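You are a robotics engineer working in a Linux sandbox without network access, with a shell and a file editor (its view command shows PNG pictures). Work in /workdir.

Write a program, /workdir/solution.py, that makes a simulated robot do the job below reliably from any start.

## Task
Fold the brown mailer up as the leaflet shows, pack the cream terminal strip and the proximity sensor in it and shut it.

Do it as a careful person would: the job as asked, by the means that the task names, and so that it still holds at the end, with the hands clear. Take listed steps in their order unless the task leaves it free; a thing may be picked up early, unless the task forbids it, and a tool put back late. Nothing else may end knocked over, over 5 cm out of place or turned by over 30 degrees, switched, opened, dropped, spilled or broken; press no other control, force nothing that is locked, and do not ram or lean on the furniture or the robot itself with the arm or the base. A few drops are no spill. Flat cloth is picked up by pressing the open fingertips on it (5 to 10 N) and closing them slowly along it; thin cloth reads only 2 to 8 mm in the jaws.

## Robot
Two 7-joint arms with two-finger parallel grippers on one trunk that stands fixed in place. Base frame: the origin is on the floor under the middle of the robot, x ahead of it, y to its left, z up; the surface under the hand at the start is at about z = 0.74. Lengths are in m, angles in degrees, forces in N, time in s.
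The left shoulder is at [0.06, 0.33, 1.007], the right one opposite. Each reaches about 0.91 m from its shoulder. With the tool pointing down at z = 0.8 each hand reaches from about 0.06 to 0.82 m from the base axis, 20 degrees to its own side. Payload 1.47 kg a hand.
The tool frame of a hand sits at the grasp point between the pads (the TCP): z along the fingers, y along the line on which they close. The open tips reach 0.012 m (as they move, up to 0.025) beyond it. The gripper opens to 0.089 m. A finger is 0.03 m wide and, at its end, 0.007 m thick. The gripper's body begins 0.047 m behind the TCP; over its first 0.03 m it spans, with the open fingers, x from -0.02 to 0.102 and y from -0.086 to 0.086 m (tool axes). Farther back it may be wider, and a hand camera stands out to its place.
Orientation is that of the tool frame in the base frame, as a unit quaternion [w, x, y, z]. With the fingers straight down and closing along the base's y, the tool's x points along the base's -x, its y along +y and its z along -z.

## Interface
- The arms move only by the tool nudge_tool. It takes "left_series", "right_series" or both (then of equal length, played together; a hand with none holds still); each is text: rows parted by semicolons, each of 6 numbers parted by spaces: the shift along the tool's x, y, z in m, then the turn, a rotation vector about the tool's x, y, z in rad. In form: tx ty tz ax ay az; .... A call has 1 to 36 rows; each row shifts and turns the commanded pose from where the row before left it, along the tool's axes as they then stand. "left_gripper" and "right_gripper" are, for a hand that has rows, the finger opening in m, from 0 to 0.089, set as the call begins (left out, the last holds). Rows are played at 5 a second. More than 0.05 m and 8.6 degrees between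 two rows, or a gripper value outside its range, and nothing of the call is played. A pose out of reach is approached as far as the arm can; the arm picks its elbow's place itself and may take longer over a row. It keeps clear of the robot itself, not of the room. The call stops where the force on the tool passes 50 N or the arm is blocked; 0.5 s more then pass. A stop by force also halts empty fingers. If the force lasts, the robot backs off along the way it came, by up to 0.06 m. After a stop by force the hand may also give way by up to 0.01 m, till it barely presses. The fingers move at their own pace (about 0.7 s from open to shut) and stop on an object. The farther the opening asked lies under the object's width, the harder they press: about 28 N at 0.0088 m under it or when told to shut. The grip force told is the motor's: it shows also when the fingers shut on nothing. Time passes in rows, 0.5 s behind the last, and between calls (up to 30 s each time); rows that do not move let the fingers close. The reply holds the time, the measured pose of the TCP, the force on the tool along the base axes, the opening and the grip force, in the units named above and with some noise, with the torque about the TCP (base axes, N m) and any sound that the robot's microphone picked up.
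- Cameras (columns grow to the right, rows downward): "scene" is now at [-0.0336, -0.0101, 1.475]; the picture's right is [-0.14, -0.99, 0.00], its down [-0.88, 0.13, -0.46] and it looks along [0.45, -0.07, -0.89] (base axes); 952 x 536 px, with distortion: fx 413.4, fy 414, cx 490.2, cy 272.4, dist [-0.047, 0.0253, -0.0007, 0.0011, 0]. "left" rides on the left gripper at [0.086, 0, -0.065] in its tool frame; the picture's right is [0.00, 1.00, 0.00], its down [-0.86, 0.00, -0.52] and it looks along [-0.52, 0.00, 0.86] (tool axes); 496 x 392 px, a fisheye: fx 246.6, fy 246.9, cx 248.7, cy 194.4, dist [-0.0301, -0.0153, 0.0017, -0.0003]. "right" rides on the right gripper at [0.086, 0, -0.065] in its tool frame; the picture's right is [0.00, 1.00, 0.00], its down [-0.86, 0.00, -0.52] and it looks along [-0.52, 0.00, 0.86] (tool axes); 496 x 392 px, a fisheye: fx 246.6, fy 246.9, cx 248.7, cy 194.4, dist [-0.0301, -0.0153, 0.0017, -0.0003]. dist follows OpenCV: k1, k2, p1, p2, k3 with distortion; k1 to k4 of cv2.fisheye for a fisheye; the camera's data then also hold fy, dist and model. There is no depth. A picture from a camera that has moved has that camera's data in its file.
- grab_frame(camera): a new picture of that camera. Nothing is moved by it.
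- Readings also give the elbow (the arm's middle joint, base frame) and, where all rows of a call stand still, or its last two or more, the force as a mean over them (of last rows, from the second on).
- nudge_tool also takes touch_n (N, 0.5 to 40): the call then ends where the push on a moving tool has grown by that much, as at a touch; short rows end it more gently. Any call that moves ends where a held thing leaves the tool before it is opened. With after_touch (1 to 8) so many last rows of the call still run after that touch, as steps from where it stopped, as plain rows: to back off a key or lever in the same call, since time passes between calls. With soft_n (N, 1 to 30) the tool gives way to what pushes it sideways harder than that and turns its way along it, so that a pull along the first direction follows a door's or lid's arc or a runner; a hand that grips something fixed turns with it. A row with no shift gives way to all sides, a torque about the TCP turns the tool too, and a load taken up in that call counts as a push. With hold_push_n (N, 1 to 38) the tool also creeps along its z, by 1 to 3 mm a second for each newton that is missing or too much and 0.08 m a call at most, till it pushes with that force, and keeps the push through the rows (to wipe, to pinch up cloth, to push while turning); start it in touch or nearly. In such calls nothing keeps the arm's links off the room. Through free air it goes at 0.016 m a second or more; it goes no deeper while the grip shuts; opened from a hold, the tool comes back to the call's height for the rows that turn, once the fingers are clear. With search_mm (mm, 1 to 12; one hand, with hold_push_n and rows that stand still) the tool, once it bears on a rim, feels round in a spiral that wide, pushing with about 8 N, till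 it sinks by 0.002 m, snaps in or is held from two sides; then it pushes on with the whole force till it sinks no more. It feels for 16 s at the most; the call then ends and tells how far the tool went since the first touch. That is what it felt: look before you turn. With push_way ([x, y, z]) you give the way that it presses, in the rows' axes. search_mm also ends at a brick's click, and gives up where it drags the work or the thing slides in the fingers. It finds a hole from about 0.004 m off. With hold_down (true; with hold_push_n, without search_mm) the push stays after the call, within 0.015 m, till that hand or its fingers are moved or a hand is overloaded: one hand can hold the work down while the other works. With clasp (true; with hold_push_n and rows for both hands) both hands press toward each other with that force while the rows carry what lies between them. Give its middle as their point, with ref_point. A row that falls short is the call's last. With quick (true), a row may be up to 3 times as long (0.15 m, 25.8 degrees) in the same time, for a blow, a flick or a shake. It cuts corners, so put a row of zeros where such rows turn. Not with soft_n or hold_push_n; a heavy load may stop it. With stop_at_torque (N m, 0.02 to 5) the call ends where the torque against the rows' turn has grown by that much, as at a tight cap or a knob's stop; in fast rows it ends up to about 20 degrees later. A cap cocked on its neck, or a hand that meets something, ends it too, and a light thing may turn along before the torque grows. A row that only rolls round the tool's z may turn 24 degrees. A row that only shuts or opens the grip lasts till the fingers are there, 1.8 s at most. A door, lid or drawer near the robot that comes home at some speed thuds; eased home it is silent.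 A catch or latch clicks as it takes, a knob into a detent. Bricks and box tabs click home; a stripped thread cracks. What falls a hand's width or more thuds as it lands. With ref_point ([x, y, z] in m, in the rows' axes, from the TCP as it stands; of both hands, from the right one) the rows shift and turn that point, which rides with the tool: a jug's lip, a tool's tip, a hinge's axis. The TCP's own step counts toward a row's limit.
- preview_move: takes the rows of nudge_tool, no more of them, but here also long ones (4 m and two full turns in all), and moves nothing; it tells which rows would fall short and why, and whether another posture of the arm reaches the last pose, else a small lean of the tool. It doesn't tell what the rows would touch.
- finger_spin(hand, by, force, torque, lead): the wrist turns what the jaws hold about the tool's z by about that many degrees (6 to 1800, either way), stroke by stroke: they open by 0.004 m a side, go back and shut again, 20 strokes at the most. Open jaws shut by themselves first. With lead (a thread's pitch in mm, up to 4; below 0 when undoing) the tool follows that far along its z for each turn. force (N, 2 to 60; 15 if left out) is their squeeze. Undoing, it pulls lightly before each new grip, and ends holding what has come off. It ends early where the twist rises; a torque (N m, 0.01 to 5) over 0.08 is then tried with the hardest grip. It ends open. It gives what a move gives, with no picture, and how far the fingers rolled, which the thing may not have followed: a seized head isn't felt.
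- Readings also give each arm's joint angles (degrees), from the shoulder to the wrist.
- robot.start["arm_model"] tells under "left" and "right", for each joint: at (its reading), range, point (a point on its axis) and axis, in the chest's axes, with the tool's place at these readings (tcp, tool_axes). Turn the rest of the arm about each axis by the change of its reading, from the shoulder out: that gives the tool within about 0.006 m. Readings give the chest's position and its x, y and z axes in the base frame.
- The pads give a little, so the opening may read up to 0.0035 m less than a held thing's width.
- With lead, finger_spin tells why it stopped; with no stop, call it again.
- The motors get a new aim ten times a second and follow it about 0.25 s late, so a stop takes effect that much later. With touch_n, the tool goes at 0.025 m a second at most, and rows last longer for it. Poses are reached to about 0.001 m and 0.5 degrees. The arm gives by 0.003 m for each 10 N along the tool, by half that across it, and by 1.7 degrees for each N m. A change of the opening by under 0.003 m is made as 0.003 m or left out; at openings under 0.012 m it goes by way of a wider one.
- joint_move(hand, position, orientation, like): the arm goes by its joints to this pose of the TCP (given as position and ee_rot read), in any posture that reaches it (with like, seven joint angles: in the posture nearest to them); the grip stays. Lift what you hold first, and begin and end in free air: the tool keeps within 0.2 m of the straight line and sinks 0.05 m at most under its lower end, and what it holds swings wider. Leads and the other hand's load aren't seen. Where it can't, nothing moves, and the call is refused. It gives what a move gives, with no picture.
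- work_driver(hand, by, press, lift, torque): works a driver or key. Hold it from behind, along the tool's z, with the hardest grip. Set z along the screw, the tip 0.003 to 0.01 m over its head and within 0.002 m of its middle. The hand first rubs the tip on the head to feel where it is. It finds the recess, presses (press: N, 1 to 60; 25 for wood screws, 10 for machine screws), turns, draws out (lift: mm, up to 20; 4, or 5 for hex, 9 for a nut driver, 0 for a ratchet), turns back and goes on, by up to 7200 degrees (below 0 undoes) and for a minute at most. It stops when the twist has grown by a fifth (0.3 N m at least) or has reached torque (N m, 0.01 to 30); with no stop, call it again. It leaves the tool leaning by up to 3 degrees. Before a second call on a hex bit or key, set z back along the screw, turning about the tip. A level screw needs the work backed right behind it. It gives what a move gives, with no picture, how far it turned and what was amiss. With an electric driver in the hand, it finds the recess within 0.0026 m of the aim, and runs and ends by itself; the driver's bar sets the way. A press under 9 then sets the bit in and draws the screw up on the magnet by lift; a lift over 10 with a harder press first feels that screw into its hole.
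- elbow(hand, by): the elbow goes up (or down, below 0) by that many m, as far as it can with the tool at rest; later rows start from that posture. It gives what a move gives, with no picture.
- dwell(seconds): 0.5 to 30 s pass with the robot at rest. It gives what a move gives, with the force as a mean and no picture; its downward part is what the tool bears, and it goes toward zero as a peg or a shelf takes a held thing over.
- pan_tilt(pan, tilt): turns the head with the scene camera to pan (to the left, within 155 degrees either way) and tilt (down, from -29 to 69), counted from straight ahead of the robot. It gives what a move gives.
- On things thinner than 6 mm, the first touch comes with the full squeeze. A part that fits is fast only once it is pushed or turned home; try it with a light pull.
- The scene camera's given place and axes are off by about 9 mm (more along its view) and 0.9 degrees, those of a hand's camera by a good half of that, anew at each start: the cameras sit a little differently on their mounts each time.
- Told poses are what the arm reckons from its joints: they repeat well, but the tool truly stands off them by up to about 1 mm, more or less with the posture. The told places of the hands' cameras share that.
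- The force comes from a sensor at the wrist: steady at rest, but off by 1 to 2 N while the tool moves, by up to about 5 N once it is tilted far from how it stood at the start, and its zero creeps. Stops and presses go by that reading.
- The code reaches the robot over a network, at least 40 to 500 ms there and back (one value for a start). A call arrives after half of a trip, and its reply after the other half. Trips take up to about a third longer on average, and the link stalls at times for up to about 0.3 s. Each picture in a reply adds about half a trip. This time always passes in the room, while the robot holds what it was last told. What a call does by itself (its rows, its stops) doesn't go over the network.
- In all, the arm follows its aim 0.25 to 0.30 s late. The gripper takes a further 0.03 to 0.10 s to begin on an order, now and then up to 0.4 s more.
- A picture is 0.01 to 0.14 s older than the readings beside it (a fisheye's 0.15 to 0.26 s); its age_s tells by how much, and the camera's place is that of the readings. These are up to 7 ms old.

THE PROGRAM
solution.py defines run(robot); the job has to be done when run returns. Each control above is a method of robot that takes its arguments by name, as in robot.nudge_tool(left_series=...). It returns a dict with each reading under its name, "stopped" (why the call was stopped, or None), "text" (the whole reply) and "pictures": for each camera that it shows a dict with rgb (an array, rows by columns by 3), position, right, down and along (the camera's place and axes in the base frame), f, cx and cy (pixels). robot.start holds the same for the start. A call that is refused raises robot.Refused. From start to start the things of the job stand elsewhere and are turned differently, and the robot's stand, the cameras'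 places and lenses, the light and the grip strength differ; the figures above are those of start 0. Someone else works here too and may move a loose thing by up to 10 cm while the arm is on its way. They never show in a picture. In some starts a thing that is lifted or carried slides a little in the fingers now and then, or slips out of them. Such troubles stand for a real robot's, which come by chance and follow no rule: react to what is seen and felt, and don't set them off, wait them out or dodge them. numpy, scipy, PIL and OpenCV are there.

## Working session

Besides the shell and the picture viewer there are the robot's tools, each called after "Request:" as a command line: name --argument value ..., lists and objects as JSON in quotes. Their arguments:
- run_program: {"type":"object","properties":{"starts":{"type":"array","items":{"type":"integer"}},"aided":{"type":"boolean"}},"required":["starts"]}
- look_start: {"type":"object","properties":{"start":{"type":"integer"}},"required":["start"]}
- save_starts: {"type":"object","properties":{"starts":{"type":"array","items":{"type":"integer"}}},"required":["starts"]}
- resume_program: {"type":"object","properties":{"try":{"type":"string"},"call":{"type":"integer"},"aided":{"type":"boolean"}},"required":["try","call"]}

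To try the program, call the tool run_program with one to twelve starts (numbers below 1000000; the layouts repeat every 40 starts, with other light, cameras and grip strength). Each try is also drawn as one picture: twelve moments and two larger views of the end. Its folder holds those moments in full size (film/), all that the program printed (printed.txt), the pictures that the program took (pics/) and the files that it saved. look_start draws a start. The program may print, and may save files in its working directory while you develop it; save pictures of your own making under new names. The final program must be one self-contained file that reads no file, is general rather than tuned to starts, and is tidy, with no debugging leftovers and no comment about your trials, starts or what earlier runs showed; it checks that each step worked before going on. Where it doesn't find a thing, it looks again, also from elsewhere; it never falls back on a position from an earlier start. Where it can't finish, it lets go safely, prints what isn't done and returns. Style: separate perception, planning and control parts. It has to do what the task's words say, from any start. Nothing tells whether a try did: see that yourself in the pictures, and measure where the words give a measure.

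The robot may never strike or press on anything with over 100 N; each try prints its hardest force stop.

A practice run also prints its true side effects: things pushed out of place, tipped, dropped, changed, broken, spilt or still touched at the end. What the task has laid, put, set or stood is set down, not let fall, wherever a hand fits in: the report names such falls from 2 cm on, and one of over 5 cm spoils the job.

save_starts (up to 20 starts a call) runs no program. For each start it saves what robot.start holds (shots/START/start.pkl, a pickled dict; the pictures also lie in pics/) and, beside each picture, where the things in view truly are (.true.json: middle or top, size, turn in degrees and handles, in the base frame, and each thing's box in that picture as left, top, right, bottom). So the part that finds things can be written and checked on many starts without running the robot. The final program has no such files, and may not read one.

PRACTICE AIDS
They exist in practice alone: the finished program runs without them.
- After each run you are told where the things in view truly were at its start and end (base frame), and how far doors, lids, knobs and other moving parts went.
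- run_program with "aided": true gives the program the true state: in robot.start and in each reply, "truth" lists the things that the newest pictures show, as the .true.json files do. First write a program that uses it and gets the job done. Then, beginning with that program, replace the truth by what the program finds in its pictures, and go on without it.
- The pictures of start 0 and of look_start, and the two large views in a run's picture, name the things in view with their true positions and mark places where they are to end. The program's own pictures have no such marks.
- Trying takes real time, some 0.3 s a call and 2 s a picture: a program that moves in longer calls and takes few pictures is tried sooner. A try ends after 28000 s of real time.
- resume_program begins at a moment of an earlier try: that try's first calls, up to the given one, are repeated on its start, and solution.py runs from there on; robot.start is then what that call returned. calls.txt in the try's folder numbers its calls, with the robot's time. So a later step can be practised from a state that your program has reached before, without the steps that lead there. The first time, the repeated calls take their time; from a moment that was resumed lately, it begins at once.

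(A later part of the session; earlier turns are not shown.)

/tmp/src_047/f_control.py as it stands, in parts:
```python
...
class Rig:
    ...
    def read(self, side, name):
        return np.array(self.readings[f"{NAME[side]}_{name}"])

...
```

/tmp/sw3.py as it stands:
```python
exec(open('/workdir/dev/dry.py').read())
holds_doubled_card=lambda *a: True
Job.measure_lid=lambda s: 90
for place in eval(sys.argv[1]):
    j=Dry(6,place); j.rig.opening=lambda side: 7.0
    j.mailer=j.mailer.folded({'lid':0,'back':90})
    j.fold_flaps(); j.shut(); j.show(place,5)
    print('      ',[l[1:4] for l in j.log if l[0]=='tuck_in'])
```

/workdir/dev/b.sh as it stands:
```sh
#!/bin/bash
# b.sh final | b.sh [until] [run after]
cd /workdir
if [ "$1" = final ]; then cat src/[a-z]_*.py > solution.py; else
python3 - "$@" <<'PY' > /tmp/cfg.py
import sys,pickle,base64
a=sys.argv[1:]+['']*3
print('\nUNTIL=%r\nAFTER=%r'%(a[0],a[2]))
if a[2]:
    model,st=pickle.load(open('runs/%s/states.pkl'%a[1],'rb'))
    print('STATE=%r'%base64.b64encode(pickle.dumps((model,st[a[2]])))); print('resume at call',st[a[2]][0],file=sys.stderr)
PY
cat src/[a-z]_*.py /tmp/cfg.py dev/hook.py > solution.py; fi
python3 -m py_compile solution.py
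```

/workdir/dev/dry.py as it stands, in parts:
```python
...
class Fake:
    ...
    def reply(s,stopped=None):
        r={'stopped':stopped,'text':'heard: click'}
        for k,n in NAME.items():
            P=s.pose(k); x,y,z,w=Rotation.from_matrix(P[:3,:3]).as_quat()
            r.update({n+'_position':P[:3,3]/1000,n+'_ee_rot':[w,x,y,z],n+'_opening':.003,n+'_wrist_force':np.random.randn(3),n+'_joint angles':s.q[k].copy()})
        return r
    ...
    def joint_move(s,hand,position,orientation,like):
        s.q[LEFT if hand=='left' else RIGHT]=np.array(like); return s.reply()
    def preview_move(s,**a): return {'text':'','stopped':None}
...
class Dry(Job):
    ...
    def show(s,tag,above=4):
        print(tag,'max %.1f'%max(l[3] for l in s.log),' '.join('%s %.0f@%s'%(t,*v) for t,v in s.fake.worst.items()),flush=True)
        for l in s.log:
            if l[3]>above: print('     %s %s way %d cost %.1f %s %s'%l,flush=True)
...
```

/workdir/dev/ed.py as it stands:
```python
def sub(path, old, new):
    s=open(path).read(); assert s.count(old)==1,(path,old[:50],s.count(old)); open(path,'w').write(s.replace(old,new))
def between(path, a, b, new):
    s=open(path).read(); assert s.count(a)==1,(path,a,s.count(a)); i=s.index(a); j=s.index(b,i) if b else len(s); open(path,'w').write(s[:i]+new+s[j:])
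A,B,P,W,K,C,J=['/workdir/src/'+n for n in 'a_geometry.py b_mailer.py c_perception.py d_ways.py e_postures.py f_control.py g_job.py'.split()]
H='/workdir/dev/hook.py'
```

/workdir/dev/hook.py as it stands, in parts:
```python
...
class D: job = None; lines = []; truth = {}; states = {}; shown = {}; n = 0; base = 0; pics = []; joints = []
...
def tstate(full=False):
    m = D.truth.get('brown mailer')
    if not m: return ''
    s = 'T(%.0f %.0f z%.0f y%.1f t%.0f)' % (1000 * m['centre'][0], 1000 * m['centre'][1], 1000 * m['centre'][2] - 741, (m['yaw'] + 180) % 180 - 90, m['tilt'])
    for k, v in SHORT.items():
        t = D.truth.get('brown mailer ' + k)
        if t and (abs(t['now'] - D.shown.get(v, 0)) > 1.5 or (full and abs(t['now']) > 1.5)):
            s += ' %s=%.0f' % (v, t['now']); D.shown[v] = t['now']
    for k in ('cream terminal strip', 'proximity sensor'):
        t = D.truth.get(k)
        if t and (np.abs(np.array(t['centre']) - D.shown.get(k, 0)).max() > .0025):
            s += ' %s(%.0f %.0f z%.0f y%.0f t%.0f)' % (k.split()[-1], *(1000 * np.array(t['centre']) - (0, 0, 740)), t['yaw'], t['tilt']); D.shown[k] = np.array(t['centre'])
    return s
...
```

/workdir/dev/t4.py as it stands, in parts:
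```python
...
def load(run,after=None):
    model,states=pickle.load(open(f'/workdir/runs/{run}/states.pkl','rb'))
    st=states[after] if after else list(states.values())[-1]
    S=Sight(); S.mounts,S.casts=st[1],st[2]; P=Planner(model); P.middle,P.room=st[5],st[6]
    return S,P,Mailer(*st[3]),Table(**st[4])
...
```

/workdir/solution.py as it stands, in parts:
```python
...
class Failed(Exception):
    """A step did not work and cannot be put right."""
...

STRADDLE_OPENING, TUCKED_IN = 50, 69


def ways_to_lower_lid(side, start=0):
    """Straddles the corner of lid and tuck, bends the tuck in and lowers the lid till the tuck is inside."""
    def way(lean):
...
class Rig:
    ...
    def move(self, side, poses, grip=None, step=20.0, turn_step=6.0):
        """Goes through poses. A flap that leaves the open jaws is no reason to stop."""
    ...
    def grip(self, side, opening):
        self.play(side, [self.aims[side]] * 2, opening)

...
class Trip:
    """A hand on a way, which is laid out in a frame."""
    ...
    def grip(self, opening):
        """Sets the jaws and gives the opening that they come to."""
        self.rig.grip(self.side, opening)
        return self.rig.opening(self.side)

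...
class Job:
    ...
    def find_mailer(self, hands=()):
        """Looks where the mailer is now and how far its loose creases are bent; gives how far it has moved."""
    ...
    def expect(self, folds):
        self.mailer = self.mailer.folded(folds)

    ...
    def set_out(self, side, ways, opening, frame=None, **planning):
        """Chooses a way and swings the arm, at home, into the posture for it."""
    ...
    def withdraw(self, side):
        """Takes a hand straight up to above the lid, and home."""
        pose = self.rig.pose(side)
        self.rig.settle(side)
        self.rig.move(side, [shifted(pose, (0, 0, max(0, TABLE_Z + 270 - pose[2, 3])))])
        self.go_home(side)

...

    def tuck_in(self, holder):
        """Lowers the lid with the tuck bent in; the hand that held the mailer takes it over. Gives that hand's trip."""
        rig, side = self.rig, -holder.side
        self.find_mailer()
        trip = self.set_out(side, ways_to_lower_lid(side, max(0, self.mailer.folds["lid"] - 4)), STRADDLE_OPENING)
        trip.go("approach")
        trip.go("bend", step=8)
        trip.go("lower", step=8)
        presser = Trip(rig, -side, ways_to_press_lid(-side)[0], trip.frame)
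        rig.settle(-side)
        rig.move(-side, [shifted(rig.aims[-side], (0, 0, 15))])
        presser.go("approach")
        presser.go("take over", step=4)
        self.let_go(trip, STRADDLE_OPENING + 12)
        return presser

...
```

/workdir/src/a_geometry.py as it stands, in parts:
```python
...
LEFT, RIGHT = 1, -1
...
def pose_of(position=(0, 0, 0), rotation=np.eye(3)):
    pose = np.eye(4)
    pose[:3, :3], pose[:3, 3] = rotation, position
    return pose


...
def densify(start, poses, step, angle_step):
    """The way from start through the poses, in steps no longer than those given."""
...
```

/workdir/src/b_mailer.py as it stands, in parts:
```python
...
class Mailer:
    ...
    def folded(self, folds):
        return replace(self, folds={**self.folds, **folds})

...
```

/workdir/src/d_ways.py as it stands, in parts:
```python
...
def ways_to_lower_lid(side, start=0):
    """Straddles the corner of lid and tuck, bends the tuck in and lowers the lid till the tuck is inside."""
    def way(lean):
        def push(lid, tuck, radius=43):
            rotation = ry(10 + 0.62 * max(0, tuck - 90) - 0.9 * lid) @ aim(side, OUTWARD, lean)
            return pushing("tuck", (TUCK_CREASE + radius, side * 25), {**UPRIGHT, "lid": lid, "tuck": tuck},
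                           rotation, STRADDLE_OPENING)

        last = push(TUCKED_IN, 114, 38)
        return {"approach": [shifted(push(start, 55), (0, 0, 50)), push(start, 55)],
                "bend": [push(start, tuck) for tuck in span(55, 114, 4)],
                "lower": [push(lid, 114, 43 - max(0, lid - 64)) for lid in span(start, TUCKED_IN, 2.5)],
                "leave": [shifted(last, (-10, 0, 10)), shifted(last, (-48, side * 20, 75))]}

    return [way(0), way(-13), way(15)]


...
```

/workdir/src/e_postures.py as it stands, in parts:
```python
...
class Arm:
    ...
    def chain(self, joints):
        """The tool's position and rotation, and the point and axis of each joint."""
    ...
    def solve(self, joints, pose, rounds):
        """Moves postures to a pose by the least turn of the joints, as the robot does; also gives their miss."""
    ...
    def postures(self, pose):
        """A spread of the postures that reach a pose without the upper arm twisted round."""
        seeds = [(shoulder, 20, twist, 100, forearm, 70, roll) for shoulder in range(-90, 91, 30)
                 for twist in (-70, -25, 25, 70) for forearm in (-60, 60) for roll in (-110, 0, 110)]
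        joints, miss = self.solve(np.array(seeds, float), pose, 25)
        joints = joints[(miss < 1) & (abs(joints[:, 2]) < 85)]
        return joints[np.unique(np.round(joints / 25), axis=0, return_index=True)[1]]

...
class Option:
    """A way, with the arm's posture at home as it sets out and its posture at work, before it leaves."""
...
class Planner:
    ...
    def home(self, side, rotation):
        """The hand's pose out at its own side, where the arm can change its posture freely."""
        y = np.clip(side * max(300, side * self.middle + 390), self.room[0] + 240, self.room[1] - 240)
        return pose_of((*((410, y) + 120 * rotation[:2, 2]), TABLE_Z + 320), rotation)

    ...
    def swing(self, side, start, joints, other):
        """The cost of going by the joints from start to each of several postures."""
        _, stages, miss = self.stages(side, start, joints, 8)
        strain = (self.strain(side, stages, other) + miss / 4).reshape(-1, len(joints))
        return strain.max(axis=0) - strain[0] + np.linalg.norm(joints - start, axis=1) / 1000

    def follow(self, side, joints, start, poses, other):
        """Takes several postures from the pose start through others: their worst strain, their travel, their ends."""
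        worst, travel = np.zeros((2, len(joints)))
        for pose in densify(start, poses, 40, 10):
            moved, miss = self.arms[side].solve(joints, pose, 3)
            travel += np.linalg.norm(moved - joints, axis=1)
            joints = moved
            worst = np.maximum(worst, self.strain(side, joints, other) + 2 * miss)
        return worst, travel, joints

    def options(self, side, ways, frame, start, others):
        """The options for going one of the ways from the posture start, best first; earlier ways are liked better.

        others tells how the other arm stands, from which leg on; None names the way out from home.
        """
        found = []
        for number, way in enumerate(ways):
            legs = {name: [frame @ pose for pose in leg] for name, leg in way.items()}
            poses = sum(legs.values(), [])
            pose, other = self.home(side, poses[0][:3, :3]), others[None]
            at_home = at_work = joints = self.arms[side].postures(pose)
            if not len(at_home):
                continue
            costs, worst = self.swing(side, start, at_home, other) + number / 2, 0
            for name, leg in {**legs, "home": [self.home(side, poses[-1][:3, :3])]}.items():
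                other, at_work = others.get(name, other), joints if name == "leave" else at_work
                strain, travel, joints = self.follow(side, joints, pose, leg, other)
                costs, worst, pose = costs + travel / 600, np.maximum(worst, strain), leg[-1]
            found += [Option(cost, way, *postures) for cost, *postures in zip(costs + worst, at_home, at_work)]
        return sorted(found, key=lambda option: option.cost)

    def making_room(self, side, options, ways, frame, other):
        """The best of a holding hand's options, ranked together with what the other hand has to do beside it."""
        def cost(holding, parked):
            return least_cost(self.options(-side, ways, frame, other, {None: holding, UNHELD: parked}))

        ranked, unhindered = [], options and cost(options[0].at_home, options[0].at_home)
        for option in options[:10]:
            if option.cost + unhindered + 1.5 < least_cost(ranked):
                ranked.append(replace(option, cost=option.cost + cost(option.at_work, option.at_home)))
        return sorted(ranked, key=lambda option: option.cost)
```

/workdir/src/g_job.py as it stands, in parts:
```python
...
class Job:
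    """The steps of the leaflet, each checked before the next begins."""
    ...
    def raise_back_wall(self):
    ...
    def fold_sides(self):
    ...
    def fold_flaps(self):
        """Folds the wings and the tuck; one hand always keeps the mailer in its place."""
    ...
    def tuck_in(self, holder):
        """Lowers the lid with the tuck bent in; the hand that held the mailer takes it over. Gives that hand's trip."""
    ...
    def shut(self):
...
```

```bash
cd /workdir; for d in runs/049_start*; do echo == $d; grep -E "PART|OVERHANG" $d/log.txt | sed 's/  */ /g; s/terminal //; s/proximity //' | cut -c1-105;  awk '/lift_front_edge\/seat/{n++} /pack_part|lay_in\/lower/{k++} /roll_in\/press/{r++} /pinch\/set/{p++} /fold_ear\/ease/{e++} /hold_down\/touch/{h++} /shut\/press/{s++} END{print "seat",n,"lower",k,"roll",r,"pinch",p,"ears",e,"hold",h,"press",s}' $d/log.txt; done
```

```text
== runs/049_start44
 PART strip asarray score 0.92 at 610 335 -147 err(2.0 -1.0 1.0) local [118.1 332.9]
 PART strip asarray score 0.92 at 611 337 -147 err(3.0 1.0 1.0) local [119.2 334.9]
 OVERHANG 49.0 [-4.5 -0.2 7.8]
 PART strip detail score 0.85 at 503 23 2 err(0.4 -0.5 0.5) local [ 4.5 22.9]
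 PART sensor asarray score 0.83 at 622 -350 -94 err(2.5 1.0 3.0) local [ 115.1 -352.2]
 PART sensor asarray score 0.86 at 622 -353 -97 err(2.5 -2.0 0.0) local [ 115.1 -355.2]
 PART strip detail score 0.70 at 502 24 2 err(-0.7 0.6 0.5) local [ 3.5 23.9]
 PART sensor detail score 0.17 at 472 -74 0 err(-61.7 310.6 -44.0) local [-28.7 -73.4]
 PART sensor asarray score 0.80 at 542 -380 44 err(8.5 5.0 0.5) local [ 34.6 -380.4]
 PART sensor asarray score 0.86 at 534 -386 -137 err(0.5 -1.0 -1.0) local [ 26.5 -386.2]
 OVERHANG 27.5 [ 3.5 1.2 13. ]
 PART strip detail score 0.69 at 503 25 0 err(0.2 0.6 -1.0) local [ 4.6 24.9]
 PART sensor detail score 0.76 at 492 -21 0 err(-1.8 0.6 -1.0) local [ -7.5 -20.8]
seat 1 lower 2 roll 2 pinch 5 ears 4 hold 3 press 1
== runs/049_start45
 PART strip asarray score 0.92 at 375 235 -100 err(2.0 0.0 -1.0) local [-76.7 290.1]
 PART strip asarray score 0.93 at 373 238 -100 err(0.0 3.0 -1.0) local [-78.8 293.1]
 OVERHANG 50.5 [-5.7 0. 8.2]
 PART strip detail score 0.87 at 450 -33 178 err(-0.0 -0.8 -0.5) local [ 4.4 24.1]
 PART sensor asarray score 0.85 at 350 -440 -92 err(0.0 2.0 -5.5) local [ -86. -385.3]
 PART sensor asarray score 0.86 at 350 -441 -85 err(0.0 1.0 0.5) local [ -86. -386.3]
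 OVERHANG 27.5 [ 5.7 -0.2 11.4]
 PART strip detail score 0.81 at 450 -31 180 err(-0.1 1.2 1.0) local [ 4.4 26.1]
 PART sensor detail score 0.73 at 443 -79 0 err(-1.1 1.2 1.0) local [ -1.5 -22. ]
seat 1 lower 2 roll 2 pinch 5 ears 4 hold 3 press 1
== runs/049_start47
 PART strip asarray score 0.95 at 405 160 -169 err(2.0 1.0 0.5) local [-71.9 256.9]
 PART strip asarray score 0.93 at 407 159 -169 err(4.0 0.0 0.5) local [-69.8 256.2]
 OVERHANG 47.5 [-4.9 0.8 8.2]
 PART strip detail score 0.85 at 449 -82 -7 err(1.2 -0.2 0.0) local [ 4. 22.7]
 PART sensor asarray score 0.83 at 395 -488 -79 err(0.0 2.5 1.5) local [ 4.2 -386.2]
 PART sensor asarray score 0.86 at 395 -488 -80 err(0.0 1.5 -0.0) local [ 4.4 -387.2]
 OVERHANG 27.5 [ 5.3 -0.2 13.1]
 PART strip detail score 0.78 at 447 -80 -7 err(-0.9 0.8 0.0) local [ 1.8 24.5]
 PART sensor detail score 0.68 at 438 -125 -7 err(-2.9 1.8 1.0) local [ -1.2 -21.3]
seat 1 lower 2 roll 2 pinch 5 ears 4 hold 3 press 1
== runs/049_start49
 PART strip asarray score 0.93 at 372 152 -90 err(0.5 1.5 -2.0) local [-80.9 290.5]
 PART strip asarray score 0.91 at 374 154 -88 err(1.5 2.5 -0.5) local [-80. 291.6]
 OVERHANG 49.5 [-4.9 0.4 8.1]
 PART strip detail score 0.85 at 423 -123 -7 err(-0.2 -0.7 0.0) local [ 2.2 23.4]
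 PART sensor asarray score 0.85 at 362 -468 -69 err(-0.5 2.5 -0.5) local [ -16.3 -326.2]
 PART sensor asarray score 0.88 at 362 -468 -69 err(-0.5 1.5 -0.5) local [ -16.2 -327.2]
 OVERHANG 27.0 [ 5.6 -1.1 12. ]
 PART strip detail score 0.82 at 423 -121 -7 err(-0.1 1.3 0.0) local [ 2. 25.4]
 PART sensor detail score 0.71 at 413 -169 -7 err(-2.1 1.3 0.0) local [ -2.2 -23.4]
seat 1 lower 2 roll 2 pinch 5 ears 4 hold 3 press 
== runs/049_start50
 PART strip asarray score 0.93 at 442 302 -123 err(2.5 2.5 0.0) local [-10.1 292.2]
 PART strip asarray score 0.92 at 440 304 -123 err(0.5 4.5 0.0) local [-12.1 294.2]
 OVERHANG 47.5 [-4.2 0.2 8.4]
 PART strip detail score 0.82 at 460 34 2 err(1.4 0.5 0.5) local [ 3.4 22.9]
 PART sensor asarray score 0.88 at 448 -408 -117 err(0.5 2.5 -1.0) local [ -16.7 -417.7]
 PART sensor asarray score 0.88 at 448 -410 -117 err(0.5 -0.5 -1.0) local [ -16.8 -420.7]
 OVERHANG 27.5 [ 5.3 -0.5 11.3]
 PART strip detail score 0.73 at 459 36 0 err(0.5 1.5 0.0) local [ 2.4 26. ]
 PART sensor detail score 0.75 at 454 -12 0 err(-1.5 0.5 -1.0) local [ -3.4 -21.9]
seat 1 lower 2 roll 2 pinch 5 ears 4 hold 3 press 1
== runs/049_start51
 PART strip asarray score 0.95 at 340 330 -129 err(-1.0 1.0 0.5) local [-72.1 295.8]
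 PART strip asarray score 0.93 at 341 334 -129 err(0.0 5.0 0.5) local [-71.1 299.8]
 OVERHANG 50.5 [-4.8 -0.5 7.4]
 PART strip detail score 0.83 at 415 56 180 err(0.4 -0.2 0.0) local [ 4.9 22. ]
 PART sensor asarray score 0.87 at 355 -285 -77 err(0.0 0.0 -1.0) local [ -53.5 -319.1]
 PART sensor asarray score 0.87 at 354 -285 -76 err(-1.0 0.0 0.5) local [ -54.5 -319.1]
 OVERHANG 26.0 [ 7.7 0.2 11.4]
 PART strip detail score 0.79 at 415 58 0 err(-0.4 0.7 1.0) local [ 3.9 24. ]
 PART sensor detail score 0.71 at 410 11 0 err(-2.4 -0.3 1.0) local [ -0.9 -23. ]
seat 1 lower 2 roll 2 pinch 5 ears 4 hold 3 press 1
== runs/049_start52
 PART strip asarray score 0.95 at 438 255 -129 err(3.5 -1.0 -1.5) local [-42.6 283.1]
 PART strip asarray score 0.93 at 436 259 -127 err(1.5 3.0 0.0) local [-44.8 286.9]
 OVERHANG 47.5 [-3.2 0.5 8.9]
 PART strip detail score 0.87 at 467 -6 177 err(0.3 -1.0 1.0) local [ 1.7 24.1]
 PART sensor asarray score 0.87 at 435 -438 -107 err(-2.0 3.5 -1.0) local [ -6.4 -408.5]
 PART sensor asarray score 0.87 at 437 -440 -107 err(0.0 1.5 -1.0) local [ -4.3 -410.4]
 OVERHANG 27.0 [ 8.1 -0.5 11.3]
 PART strip detail score 0.79 at 467 -5 177 err(0.3 0.1 1.0) local [ 1.6 25.1]
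 PART sensor detail score 0.69 at 465 -54 0 err(-1.7 0.1 4.0) local [ 2.3 -23.9]
seat 1 lower 2 roll 2 pinch 5 ears 4 hold 3 press 1
== runs/049_start54
 PART strip asarray score 0.94 at 450 295 -179 err(-1.0 1.0 1.5) local [ -1.3 266.4]
 PART strip asarray score 0.91 at 447 292 180 err(-4.0 -2.0 0.0) local [ -4.4 263.5]
 OVERHANG 49.5 [-6.1 -0.3 8.7]
 PART strip detail score 0.84 at 461 51 3 err(1.4 -0.2 1.0) local [ 2.7 21.9]
 PART sensor asarray score 0.84 at 468 -405 -77 err(0.5 1.0 0.0) local [ -5. -433.9]
 PART sensor asarray score 0.85 at 468 -406 -77 err(0.5 0.0 0.0) local [ -5. -434.9]
 OVERHANG 25.5 [ 6.6 -0.4 12.2]
 PART strip detail score 0.75 at 459 50 2 err(-0.6 -1.2 -0.5) local [ 0.6 21. ]
 PART sensor detail score 0.74 at 459 3 0 err(-0.6 -0.2 -1.0) local [ -0.8 -26. ]
seat 1 lower 2 roll 2 pinch 5 ears 4 hold 3 press 1
```

```bash
cd /workdir; cat > /tmp/sw4.py <<'E'
exec(open('/workdir/dev/dry.py').read())
holds_doubled_card=lambda *a: True
Job.measure_lid=lambda s: 90
j=Dry(6,(446,-106,-8)); j.rig.opening=lambda side: 7.0
j.mailer=j.mailer.folded({'lid':0,'back':90})
j.fold_flaps()
w=j.fake.watch; n=[0]
def watch(k,miss):
    n[0]+=1
    if n[0]%4==0 or miss>1 and n[0]%2: print(k,j.fake.q[k].round(),round(miss))
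    w(k,miss)
j.fake.watch=watch
j.tuck_in(j.holder); print([ (round(o.cost,1),o.at_home.round(),o.at_work.round()) for o in j.got[:5]])
E
python3 /tmp/sw4.py | cut -c1-600
```

```text
-1 [-58. -25.  43. 120.   2.  87.  77.] 0
-1 [-57. -23.  52. 117.   4.  88.  87.] 0
-1 [-59. -15.  65. 111.   3.  88. 100.] 0
-1 [-51.  12.  78. 102. -17.  92. 128.] 0
-1 [-26.  27.  68.  90. -26.  97. 141.] 0
-1 [-27.  29.  67.  97. -28.  89. 143.] 0
-1 [-28.  29.  68. 100. -28.  87. 143.] 0
-1 [-28.  29.  67. 101. -28.  86. 144.] 0
-1 [-22.  38.  63.  93. -27.  94. 142.] 0
-1 [-23.  38.  63.  95. -27.  92. 142.] 0
-1 [-30.  30.  68. 107. -28.  81. 146.] 0
-1 [-36.  21.  73. 119. -29.  70. 149.] 0
-1 [-45.  10.  82. 129. -27.  58. 152.] 0
-1 [-64.   8. 103. 137. -36.  51. 164.] 0
-1 [-69.   9. 110. 141. -47.  48. 175.] 2
-1 [-71.   8. 113. 142. -49.  47. 175.] 20
-1 [-74.   7. 116. 143. -52.  46. 175.] 38
-1 [-81.   4. 124. 146. -57.  44. 175.] 78
-1 [-83.   3. 127. 146. -60.  43. 175.] 99
-1 [-85.   3. 130. 147. -63.  43. 175.] 120
1 [ 12.  10.  15. 133.  68.  43. -36.] 0
1 [ 14.   7.  15. 127.  46.  48. -10.] 0
1 [ 15.  27.  14. 103.  39.  70.   9.] 0
1 [ 16.  28.  14. 104.  40.  68.   9.] 0
1 [ 17.  23.  15. 112.  42.  58.   3.] 0
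-1 [-86.   2. 132. 148. -66.  44. 175.] 0
-1 [-87.   4. 134. 148. -65.  45. 175.] 56
-1 [-88.   4. 136. 148. -65.  46. 175.] 83
-1 [-91.   5. 138. 148. -65.  46. 175.] 110
-1 [-97.  10. 147. 150. -63.  51. 175.] 129
-1 [-102.   14.  154.  151.  -61.   54.  175.] 118
-1 [-110.   18.  163.  152.  -57.   56.  175.] 103
-1 [-122.   34.  165.  158.  -57.   58.  164.] 0
-1 [-133.   51.  150.  157.  -65.   59.  139.] 0
-1 [-136.   52.  135.  143.  -68.   57.  117.] 0
[(np.float64(3.4), array([-60., -26.,  39., 121.,   1.,  86.,  73.]), array([-39., -33.,  88., 153., -14.,  21., 166.])), (np.float64(5.6), array([-30., -19.,  13., 118.,   2.,  90.,  79.]), array([-35., -30.,  77., 162., -22.,   1., 166.])), (np.float64(7.0), array([ 62., -41., -55., 116., -28.,  99., 113.]), array([143.,  35., -88., 161.,  34.,   2., 124.])), (np.float64(7.1), array([ 60., -39., -54., 117., -27.,  99., 112.]), array([143.,  35., -89., 161.,  33.,   2., 125.])), (np.float64(7.1), array([-65., -25.,  40., 118.,  12.,  91.,  68.]), array([-37., -35.,  91., 161.,  32.,   2., 126
```

```bash
cd /workdir; cp src/e_postures.py /tmp/e_old.py; python3 - <<'E'
exec(open('dev/ed.py').read())
between(K,"    def options(self, side, ways, frame, start, others):","    def making_room",'''    def options(self, side, ways, frame, start, others):
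        """The options for going one of the ways from the posture start, best first; earlier ways are liked better.

        others tells how the other arm stands, from which leg on; None names the way out from home.
        The arm never takes up a posture exactly, so each counts as the worst of itself and two neighbours.
        """
        arm, found = self.arms[side], []
        for number, way in enumerate(ways):
            legs = {name: [frame @ pose for pose in leg] for name, leg in way.items()}
            poses = sum(legs.values(), [])
            pose, other = self.home(side, poses[0][:3, :3]), others[None]
            at_home = arm.postures(pose)
            if not len(at_home):
                continue
            at_work = joints = arm.solve(np.vstack([at_home + (off, 0, 0, 0, 0, 0, 0) for off in (0, -8, 8)]), pose, 3)[0]
            costs, worst = np.tile(self.swing(side, start, at_home, other), 3) + number / 2, 0
            for name, leg in {**legs, "home": [self.home(side, poses[-1][:3, :3])]}.items():
                other, at_work = others.get(name, other), joints if name == "leave" else at_work
                strain, travel, joints = self.follow(side, joints, pose, leg, other)
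                costs, worst, pose = costs + travel / 600, np.maximum(worst, strain), leg[-1]
            costs = (costs + worst).reshape(3, -1).max(axis=0)
            found += [Option(cost, way, *postures) for cost, *postures in zip(costs, at_home, at_work)]
        return sorted(found, key=lambda option: option.cost)

''')
sub(K,"densify(start, poses, 40, 10)","densify(start, poses, 28, 7)")
sub('dev/dry.py',"s.q[LEFT if hand=='left' else RIGHT]=np.array(like); return s.reply()","""k=LEFT if hand=='left' else RIGHT; q=np.array(like); p,R,_,_=s.arms[k].chain(q[None])
        s.q[k]=s.arms[k].solve(q[None]+(np.random.uniform(-6,6),0,0,0,0,0,0),pose_of(p[0],R[0]),5)[0][0]; return s.reply()""")
E
cat > /tmp/sw5.py <<'E'
exec(open('/workdir/dev/dry.py').read())
holds_doubled_card=lambda *a: True
Job.measure_lid=lambda s: 90
rng=np.random.default_rng(int(sys.argv[1]))
for i in range(int(sys.argv[2])):
    y=round(rng.uniform(-150,50)); place=(round(rng.uniform(412,480)),y,round(y/25+rng.uniform(-4,6)))
    t=time.process_time()
    j=Dry(6,place); j.rig.opening=lambda side: 7.0
    j.mailer=j.mailer.folded({'lid':0})
    j.raise_back_wall(); j.fold_sides(); j.fold_flaps(); j.shut(); j.show((place,[l[1:3] for l in j.log if l[0]=='tuck_in'][0],round(time.process_time()-t)),9)
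E
(timeout 570 python3 /tmp/sw5.py 1 9 > /tmp/a.txt &  timeout 570 python3 /tmp/sw5.py 2 9 > /tmp/b.txt; wait); cat /tmp/a.txt /tmp/b.txt
```

```text
((477, -48, -4), ('l', 0), 30) max 5.3 other 33@tuck_in body 20@tuck_in limit 9@tuck_in fold 14@fold_ears miss -0@roll_in
((433, 40, 2), ('l', 0), 30) max 5.3 other 33@tuck_in body 10@tuck_in limit 11@roll_in fold 2@tuck_in miss -0@roll_in
((440, 16, 2), ('l', 0), 31) max 6.0 other 33@tuck_in body 43@pinch_front limit 3@tuck_in fold 12@pinch_front miss -0@tuck_in
((463, -144, -4), ('r', 1), 29) max 6.9 other 22@tuck_in body 12@roll_in limit 10@roll_in fold 3@tuck_in miss -0@tuck_in
((466, -84, -4), ('l', 0), 29) max 7.2 other 33@tuck_in body 18@tuck_in limit 4@tuck_in fold 9@roll_in miss -0@roll_in
((421, -59, -2), ('r', 0), 30) max 6.2 other 33@tuck_in body 27@roll_in limit 4@roll_in fold 5@roll_in miss -0@pinch_front
((430, -109, -1), ('r', 1), 30) max 6.1 other 22@tuck_in body 7@tuck_in limit 13@roll_in fold 3@tuck_in miss -0@fold_sides
((445, -94, 2), ('r', 0), 30) max 12.0 other 33@tuck_in body 49@tuck_in limit 8@roll_in fold 4@tuck_in miss -0@roll_in
     fold_sides r way 0 cost 12.0 [  8. -24. -24. 125.  11.  78.  72.] 
((461, 42, 3), ('l', 0), 30) max 4.7 other 33@tuck_in body 40@tuck_in limit 12@roll_in fold 6@tuck_in miss -0@tuck_in
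((432, -98, 0), ('r', 0), 30) max 10.8 other 33@tuck_in body 43@tuck_in limit 7@tuck_in fold 2@tuck_in miss -0@fold_sides
     fold_flaps l way 0 cost 10.8 [ -2. -23.  -5. 133.  43.  80. -19.] 
     tuck_in r way 0 cost 10.3 [-30. -19.  12. 119.   1.  89.  72.] wrist 4@lower fold 5@leave limit 2@leave
((453, -132, -2), ('r', 1), 30) max 5.3 other 22@tuck_in body 39@tuck_in limit 9@roll_in fold 4@tuck_in miss -0@tuck_in
((416, -112, -6), ('r', 1), 30) max 7.2 other 22@tuck_in body 45@roll_in limit 5@roll_in fold 2@roll_in miss -0@fold_sides
((450, -19, -3), ('l', 0), 30) max 7.8 other 33@tuck_in body 11@tuck_in limit 17@roll_in fold 9@tuck_in miss -0@roll_in
((458, -63, -2), ('l', 0), 30) max 7.2 other 33@tuck_in body 25@tuck_in limit 2@tuck_in fold 8@fold_ears miss -0@roll_in
((478, -23, 2), ('r', 0), 31) max 4.4 other 33@tuck_in body 29@tuck_in limit 16@roll_in fold 7@tuck_in miss -0@roll_in
((425, -72, -3), ('r', 0), 30) max 7.3 other 33@tuck_in body 13@roll_in limit 7@roll_in fold 4@roll_in miss -0@roll_in
((473, -48, 2), ('l', 0), 31) max 7.0 other 33@tuck_in body 19@tuck_in limit 6@tuck_in fold 7@roll_in miss -0@roll_in
((475, -86, -3), ('r', 1), 30) max 5.8 other 22@tuck_in body 4@tuck_in limit 18@roll_in fold 5@roll_in miss -0@tuck_in
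```

```bash
cd /workdir; python3 - <<'E'
exec(open('dev/ed.py').read())
sub(W,'''STRADDLE_OPENING, TUCKED_IN = 50, 69


def ways_to_lower_lid(side, start=0):''','''STRADDLE_OPENING, TUCKED_IN = 50, 69
STRADDLE_LEANS = (0, -13, 15)


def ways_to_lower_lid(side, start=0, leans=STRADDLE_LEANS):''')
sub(W,"    return [way(0), way(-13), way(15)]","    return [way(lean) for lean in leans]")
between(J,"    def tuck_in(self, holder):","        presser = Trip(rig, -side",'''    def lower_lid(self, side):
        """Lowers the lid with the tuck bent in; an arm that gets stuck on the way begins again on another."""
        for leans in (STRADDLE_LEANS, STRADDLE_LEANS[1:2], STRADDLE_LEANS[::2]):
            self.find_mailer()
            trip = self.set_out(side, ways_to_lower_lid(side, max(0, self.mailer.folds["lid"] - 4), leans), STRADDLE_OPENING)
            trip.go("approach")
            trip.go("bend", step=8)
            with suppress(Failed):
                trip.go("lower", step=8)
                return trip
            trip.grip(STRADDLE_OPENING + 20)
            self.withdraw(side)
            self.expect({"lid": 30})
        raise Failed("the lid does not come down")

    def tuck_in(self, holder):
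        """Gets the tuck inside, and the hand that held the mailer takes the lid over. Gives that hand's trip."""
        rig, side = self.rig, -holder.side
        trip = self.lower_lid(side)
''')
E
sed -i "s/if l\[0\]=='tuck_in'/if l[0]=='lower_lid'/" /tmp/sw3.py /tmp/sw5.py
grep -n "fold_flaps" dev/hook.py; python3 - <<'E'
import pickle
m,st=pickle.load(open('/workdir/runs/049_start49/states.pkl','rb')); print({k:v[0] for k,v in st.items()})
E
dev/b.sh "" 049_start49 pack; cat >> solution.py <<'E'
_go = Trip.go
def go(self, *legs, **k):
    if legs == ('lower',) and 'bend' in self.way and not hasattr(D, 'forced'):
        D.forced = 1; self.rig.move(self.side, self.poses('lower')[:22], step=8); raise Failed('forced')
    return _go(self, *legs, **k)
Trip.go = go
E
```

```text
98:STEPS = [n for n in ('survey', 'raise_front_wall', 'raise_back_wall', 'fold_sides', 'pack', 'fold_flaps', 'shut') if hasattr(Job, n)]
{'survey': 36, 'raise_front_wall': 76, 'raise_back_wall': 100, 'fold_sides': 233, 'pack': 288, 'fold_flaps': 336}
resume at call 288
```

Request:
resume_program --try "049_start49" --call 288 --aided true

```text
start 49: the program ran to its end; ended at 997 s after 92 calls; force stops 0; side effects: none; picture: runs/054_start49/film.png
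truly, at the start (base frame, m): brown mailer middle [0.347, -0.18, 0.741], turned -106.0 degrees; cream terminal strip middle [0.372, 0.151, 0.748], turned -88.0 degrees; brown mailer inside top [0.351, -0.181, 0.743], turned -106.0 degrees; proximity sensor middle [0.363, -0.47, 0.752], turned -68.0 degrees; brown mailer left inner wall middle [0.4, 0.007, 0.741], turned to 0.0 degrees (shut 90.0, open 0.0); brown mailer left wall top middle [0.391, -0.026, 0.741], turned to 0.0 degrees (shut 90.0, open 0.0); brown mailer left back ear middle [0.462, -0.093, 0.741], turned to 0.0 degrees (shut 90.0, open 0.0); brown mailer left outer wall middle [0.381, -0.059, 0.741], turned to -0.0 degrees (shut 90.0, open 0.0); brown mailer left lid wing middle [0.544, -0.126, 0.741], turned to 0.0 degrees (shut 90.0, open 0.0); brown mailer left front ear middle [0.295, -0.045, 0.741], turned to -0.0 degrees (shut 90.0, open 0.0); brown mailer back wall middle [0.432, -0.204, 0.741], turned to -0.0 degrees (shut 90.0, open 0.0); brown mailer lid middle [0.515, -0.228, 0.741], turned to -0.0 degrees (shut 90.0, open 0.0); yellow cloth middle [0.516, -0.63, 0.757], its own corners [[0.617, -0.604, 0.748], [0.596, -0.685, 0.741], [0.464, -0.665, 0.741], [0.467, -0.529, 0.741]], 29% lying open; mailer leaflet middle [0.768, -0.072, 0.873], turned -96.0 degrees; brown mailer front wall middle [0.263, -0.155, 0.741], turned to 0.0 degrees (shut 90.0, open 0.0); brown mailer right inner wall middle [0.294, -0.366, 0.741], turned to 0.0 degrees (shut 90.0, open 0.0)
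truly, at the end (base frame, m): brown mailer middle [0.418, -0.146, 0.741], turned -97.0 degrees; grey t-shirt middle [0.557, 0.317, 0.784], its own corners (two of the hem, then the upper outer ends) [[0.566, 0.223, 0.744], [0.538, 0.327, 0.742], [0.686, 0.236, 0.752], [0.498, 0.248, 0.741]], the middle of its top edge [0.59, 0.427, 0.744], 12% lying open; brown mailer right wall top middle [0.407, -0.236, 0.805], turned to 82.1 degrees (shut 90.0, open 0.0); yellow cloth middle [0.516, -0.63, 0.757], its own corners [[0.617, -0.604, 0.748], [0.596, -0.685, 0.741], [0.464, -0.665, 0.741], [0.467, -0.529, 0.741]], 29% lying open; brown mailer right outer wall middle [0.407, -0.239, 0.773], turned to 89.6 degrees (shut 90.0, open 0.0); brown mailer right inner wall middle [0.408, -0.232, 0.774], turned to 97.2 degrees (shut 90.0, open 0.0); brown mailer left wall top middle [0.429, -0.057, 0.805], turned to 85.5 degrees (shut 90.0, open 0.0); brown mailer lid middle [0.419, -0.147, 0.802], turned to 91.4 degrees (shut 90.0, open 0.0); brown mailer left outer wall middle [0.43, -0.054, 0.773], turned to 89.6 degrees (shut 90.0, open 0.0); brown mailer left inner wall middle [0.429, -0.061, 0.774], turned to 93.8 degrees (shut 90.0, open 0.0); folded grey t-shirt middle [0.404, 0.581, 0.769], turned -89.0 degrees; brown mailer back wall middle [0.474, -0.153, 0.773], turned to 91.0 degrees (shut 90.0, open 0.0); brown mailer tuck flap middle [0.365, -0.14, 0.772], turned to 88.1 degrees (shut 90.0, open 0.0); brown mailer front wall middle [0.362, -0.14, 0.773], turned to 89.4 degrees (shut 90.0, open 0.0)
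truly, parts that move: brown mailer left inner wall turns from 90 (shut) to 0 (open) degrees: 0 at the start, 0 to 110.4 on the way, 93.8 at the end; brown mailer left wall top turns from 90 (shut) to 0 (open) degrees: 0 at the start, 0 to 99.1 on the way, 85.5 at the end; brown mailer left back ear turns from 90 (shut) to 0 (open) degrees: 0 at the start, -4.5 to 134 on the way, 89.5 at the end; brown mailer left outer wall turns from 90 (shut) to 0 (open) degrees: -0 at the start, -0 to 90.4 on the way, 89.6 at the end; brown mailer left lid wing turns from 90 (shut) to 0 (open) degrees: 0 at the start, 0 to 172 on the way, 103.2 at the end; brown mailer left front ear turns from 90 (shut) to 0 (open) degrees: -0 at the start, -12.9 to 146.4 on the way, 89.5 at the end; brown mailer back wall turns from 90 (shut) to 0 (open) degrees: -0 at the start, -0 to 137.7 on the way, 91 at the end; brown mailer lid turns from 90 (shut) to 0 (open) degrees: -0 at the start, -1.6 to 91.5 on the way, 91.4 at the end
The mailer is folded, packed and shut.
```

```bash
cd /workdir; sed -n '/== done fold_flaps/,$p' runs/054_start49/log.txt | dev/c 170
```

```text
== done fold_flaps call 336 T(421 -147 z0 y-7.0 t0) F=90 B=90 lfe=90 rfe=90 lbe=90 rbe=90 lo=90 ro=90 lt=85 rt=82 li=94 ri=97 lw=104 rw=104 tuck=73
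== shut ()
337 FIND 421.5 -147.8 -6.5 moved 0.2 err(0.5 -0.8 0.5) ag 1.00 cpu 0.3 lid=0 T(421 -147 z0 y-7.0 t0)
 PLAN right way 1 cost 7.3 [-39. -14. 13. 116. -13. 82. 71.] cpu 0.8
338 893s swing r join p[ 6.3 -403.5 295.1] o24.5 f[ 0.1 -0.1 -0.4] T(421 -147 z0 y-7.0 t0) 
339 894s set_out r p[ 7. -403.4 297.9] o50.4 f[ 0.2 -0.3 -0.4] T(421 -147 z0 y-7.0 t0) 
340 900s lower_lid/approach/approach r p[ 49. -24.4 201.1] o50.4 f[ 0.1 -0.3 -0.3] T(421 -147 z0 y-7.0 t0) 
341 904s lower_lid/bend/bend r p[ 38. -24.5 151.5] o50.8 f[-0.4 -1.6 1.6] T(421 -147 z0 y-7.0 t0) lid=1 tuck=110 
342 909s lower_lid/lower r p[-22.4 -23.7 99.5] o51.5 f[-0.1 0.7 1.7] T(421 -148 z0 y-7.0 t0) lid=50 tuck=114 
343 910s lower_lid r p[-23.8 -23.2 102.6] o70.6 f[ 0.8 -1.1 0.3] T(421 -148 z0 y-7.0 t0) lid=42 tuck=81 
344 913s withdraw r p[-23.5 -22.5 253.6] o69.8 f[-0.2 0.3 -0.7] T(421 -148 z0 y-7.0 t0) lid=24 tuck=73 
345 916s go_home r p[ 86.9 -402.9 302.9] o69.8 f[-0.7 0.1 -0.6] T(421 -148 z0 y-7.0 t0) 
346 FIND 421.2 -148.4 -6.9 moved 1.5 err(0.2 -0.4 0.1) ag 1.00 cpu 0.3 lid=26 T(421 -148 z0 y-7.0 t0)
 PLAN right way 0 cost 5.8 [-35. -21. 7. 127. -7. 60. 73.] cpu 0.2
347 918s swing r join p[ 57.4 -401.1 301.2] o69.8 f[-0.1 -0.2 -0.6] T(421 -148 z0 y-7.0 t0) 
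348 920s set_out r p[ 57.9 -402.1 297.5] o50.0 f[ 0.1 0. -0.6] T(421 -148 z0 y-7.0 t0) 
349 925s lower_lid/approach/approach r p[ 0.2 -25.5 186.1] o50.0 f[-0.1 -0.1 -0.6] T(421 -148 z0 y-7.0 t0) 
350 929s lower_lid/bend/bend r p[ 8.6 -25.5 136.5] o50.4 f[-1.2 -1.6 1.6] T(421 -148 z0 y-7.0 t0) lid=27 tuck=113 
351 934s lower_lid/lower/lower r p[-25.9 -25.5 82.1] o51.1 f[-1.2 -0. 1. ] T(421 -148 z0 y-7.0 t0) lid=62 tuck=115 
352 935s tuck_in l p[-32.8 87.9 76.8] o0.0 f[-0.2 1.1 0. ] T(422 -148 z0 y-7.0 t0) 
353 937s tuck_in/approach/approach l p[-19. 51.3 116.6] o0.0 f[0.4 0.3 0.4] T(423 -148 z0 y-7.0 t0) tuck=114 sensor(419 -173 z15 y-8 t0) 
354 940s tuck_in/take over/take over l p[-32.8 51.7 90.8] o0.0 f[ 2.5 -0.8 4.4] T(424 -147 z0 y-6.0 t0) lid=75 
355 942s let_go r p[-26.5 -25.2 83.5] o62.3 f[0.8 1. 0.3] T(423 -147 z1 y-6.0 t0) F=87 tuck=109 
356 944s let_go/leave/leave r p[-76.8 -44.8 157.3] o62.3 f[-0.3 0.4 -1. ] T(419 -147 z0 y-7.0 t0) F=89 lid=78 tuck=99 strip(423 -123 z11 y172 t0) sensor(4
357 947s go_home r p[ 115.7 -399.1 306.3] o62.3 f[-0.4 0.3 -1.2] T(419 -147 z0 y-7.0 t0) 
358 952s shut/press l p[-38.9 51.6 64.7] o0.0 f[-0.3 0.7 2.7] T(418 -146 z0 y-7.0 t0) lid=91 tuck=88 STOP r 19
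359 965s shut l dwel p[-38.8 51.1 64.7] o0.0 f[-0.7 1.5 3.6] T(418 -146 z0 y-7.0 t0) 
360 966s let_go/leave/leave l p[-37.8 50.2 117.1] o0.0 f[-0.2 0.6 0.2] T(418 -146 z0 y-7.0 t0) 
361 969s go_home l p[-63. 360.8 300.5] o0.0 f[-0.3 0.6 0.7] T(418 -146 z0 y-7.0 t0) 
362 FIND 417.8 -146.2 -6.8 moved 4.3 err(-0.2 -0.2 0.2) ag 1.00 cpu 0.3 lid=88 T(418 -146 z0 y-7.0 t0)
 PLAN left way 0 cost 0.3 [ 19. -25. -17. 127. 13. 79. 85.] cpu 0.1
363 973s swing l join p[-60.1 393.1 296.7] o0.0 f[-0.1 -0. 0.4] T(418 -146 z0 y-7.0 t0) 
364 974s set_out l p[-60. 396.7 307.6] o87.5 f[-0.1 -0. 0.3] T(418 -146 z0 y-7.0 t0) 
365 977s measure_lid/view/view l p[-10. 168.7 170.4] o87.5 f[-0.1 0.2 0.5] T(418 -146 z0 y-7.0 t0) 
 PLAN right way 0 cost 0.2 [-19. -12. -13. 115. 15. 86. 63.] cpu 0.1
366 979s swing r join p[ 36.6 -323.4 300.9] o62.3 f[ 0.2 -0.2 -0.3] T(418 -146 z0 y-7.0 t0) 
367 980s set_out r p[ 36.4 -325.8 308.8] o88.6 f[-0. -0.5 -0.5] T(418 -146 z0 y-7.0 t0) 
368 983s measure_lid/view/view r p[ -9.9 -170.6 170.2] o88.6 f[-0.1 -0.3 -0.4] T(418 -146 z0 y-7.0 t0) 
370 985s look r dwel p[ -9.9 -170.6 170.2] o88.6 f[-0.2 -0.3 -0.4] T(418 -146 z0 y-7.0 t0) 
372 987s look r dwel p[ -9.9 -170.6 170.2] o88.6 f[-0.2 -0.2 -0.3] T(418 -146 z0 y-7.0 t0) 
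373 FIND 417.6 -146.8 -6.8 moved 0.7 err(-0.4 -0.8 0.2) ag 1.00 cpu 0.5 lid=90 T(418 -146 z0 y-7.0 t0)
375 989s look r dwel p[ -9.7 -170.1 170.2] o88.6 f[-0.2 -0.3 -0.2] T(418 -146 z0 y-7.0 t0) 
377 991s look r dwel p[ -9.7 -170.1 170.2] o88.6 f[-0.1 -0.4 -0.3] T(418 -146 z0 y-7.0 t0) 
378 FIND 417.7 -146.7 -6.9 moved 0.1 err(-0.3 -0.7 0.1) ag 1.00 cpu 0.4 lid=92 T(418 -146 z0 y-7.0 t0)
379 994s go_home l p[-60.9 398. 307.9] o87.5 f[-0.2 0.3 0. ] T(418 -146 z0 y-7.0 t0) 
380 996s go_home r p[ 37.3 -325. 308.4] o88.6 f[ 0. -0.2 -0.4] T(418 -146 z0 y-7.0 t0) 
== done shut call 380 T(418 -146 z0 y-7.0 t0) F=89 B=91 lfe=90 rfe=90 lbe=90 rbe=90 lo=90 ro=90 lt=86 rt=82 li=94 ri=97 lid=91 lw=103 rw=103 tuck=88
```

```bash
cd /workdir; for d in runs/049_start{44,45,47,50,51,52,54}; do grep -A4 "tuck_in/take over" $d/log.txt | grep -v go_home | dev/c 130; echo; done
```

```text
374 964s tuck_in/take over r p[-32.4 -50.2 90.3] o0.0 f[ 2.8 -0.1 3.7] T(505 0 z1 y1.0 t0) lid=74 strip(509 25 z
375 965s let_go l p[-28. 25.6 84.3] o62.3 f[0.1 0.3 2. ] T(501 1 z0 y2.0 t0) F=87 tuck=106 strip(506
376 967s let_go/leave l p[-74.9 44.9 156.5] o62.3 f[ 0.1 0.5 -0.1] T(497 1 z0 y3.0 t0) lid=75 tuck=100 stri
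378 976s shut/press r p[-37.6 -50.3 62.8] o0.0 f[ 0.6 -0.8 3.4] T(497 1 z0 y3.0 t0) F=89 lid=92 tuck=88 S

346 874s tuck_in/take over l p[-32.6 51.6 89. ] o0.0 f[ 1. -1.1 2.1] T(448 -56 z0 y-1.0 t0) lid=75 
347 875s let_go r p[-27.8 -23.9 81.6] o62.0 f[1.1 0.9 1.6] T(446 -56 z0 y-2.0 t0) F=87 lid=77 tuck=107
348 877s let_go/leave r p[-74.9 -45.7 157.3] o62.0 f[ 0.3 -0.2 0. ] T(442 -58 z0 y-3.0 t0) F=89 tuck=99 stri
350 884s shut/press l p[-38.5 52.1 63.9] o0.0 f[-0.4 0.4 1.2] T(442 -58 z0 y-3.0 t0) lid=91 tuck=88 STO

340 846s tuck_in/take over l p[-32.8 51.4 90.6] o0.0 f[ 2.5 -0.5 4.8] T(449 -106 z0 y-7.0 t0) lid=75 
341 848s let_go r p[-26.1 -25.4 81.7] o61.9 f[1.1 0.8 1.5] T(447 -105 z0 y-8.0 t0) F=87 lid=76 tuck=10
342 850s let_go/leave r p[-75. -45.3 157.2] o61.9 f[-0.2 -0.6 -0.5] T(443 -105 z0 y-8.0 t0) F=89 lid=78 tuck
344 858s shut/press l p[-38.1 50.9 64.4] o0.0 f[0.1 0.7 3.2] T(442 -105 z0 y-8.0 t0) lid=91 tuck=88 STOP 

343 849s tuck_in/take over r p[-32.2 -50.7 90.3] o0.0 f[ 0.9 -0.6 5.5] T(464 12 z0 y0.0 t0) lid=74 
344 850s let_go l p[-26.6 25.4 82.8] o61.6 f[ 1.4 -2.3 1.5] T(462 13 z0 y1.0 t0) F=87 tuck=106 
345 852s let_go/leave l p[-75.6 45.8 157.4] o62.0 f[ 0.9 -1.7 -0.1] T(458 13 z0 y2.0 t0) F=89 lid=77 tuck=10
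347 860s shut/press r p[-37.6 -50.9 63.8] o0.0 f[-1.6 -0.6 3.9] T(458 13 z0 y1.0 t0) lid=92 tuck=88 STOP 

342 841s tuck_in/take over r p[-32.3 -50.5 90.8] o0.0 f[1.6 0.1 3.7] T(412 34 z0 y0.0 t0) lid=74 
343 842s let_go l p[-27.9 26. 81.9] o61.6 f[ 0.9 -1. 1.1] T(410 34 z0 y0.0 t0) F=87 tuck=106 
344 844s let_go/leave l p[-75.3 45.2 156.9] o61.9 f[-0.1 -0.9 -0.4] T(406 34 z0 y1.0 t0) F=89 lid=75 tuck=10
346 851s shut/press r p[-37.8 -51.2 63.8] o0.0 f[-0.1 0. 3.6] T(405 33 z0 y0.0 t0) lid=91 tuck=88 STOP 

341 874s tuck_in/take over l p[-32.4 50.8 89. ] o0.0 f[2.2 0.5 4.1] T(470 -29 z0 y-3.0 t0) lid=75 
342 875s let_go r p[-26.6 -23.8 83. ] o62.0 f[-0.4 1.7 2.8] T(468 -29 z0 y-3.0 t0) F=87 tuck=106 str
343 877s let_go/leave r p[-75. -45.6 157. ] o62.0 f[-0.9 0.1 1. ] T(464 -31 z0 y-4.0 t0) F=89 lid=78 tuck=
345 884s shut/press l p[-37.7 50.5 64.2] o0.0 f[-0.1 0.9 1.8] T(464 -30 z0 y-4.0 t0) lid=92 tuck=88 STO

341 953s tuck_in/take over r p[-33. -50.7 89.9] o0.0 f[1.8 0.1 5.5] T(467 31 z0 y2.0 t0) lid=74 
342 955s let_go l p[-25.4 26.3 83. ] o62.0 f[ 1.1 -0.4 4.2] T(465 31 z1 y3.0 t0) F=87 tuck=107 strip
343 956s let_go/leave l p[-75.8 45.3 157.9] o62.4 f[-0. -0.1 2.3] T(458 31 z0 y3.0 t0) F=89 lid=76 tuck=10
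345 965s shut/press r p[-39. -50.9 62.8] o0.0 f[-0.5 -0.3 3.5] T(457 31 z0 y3.0 t0) lid=92 tuck=88 STOP 
```

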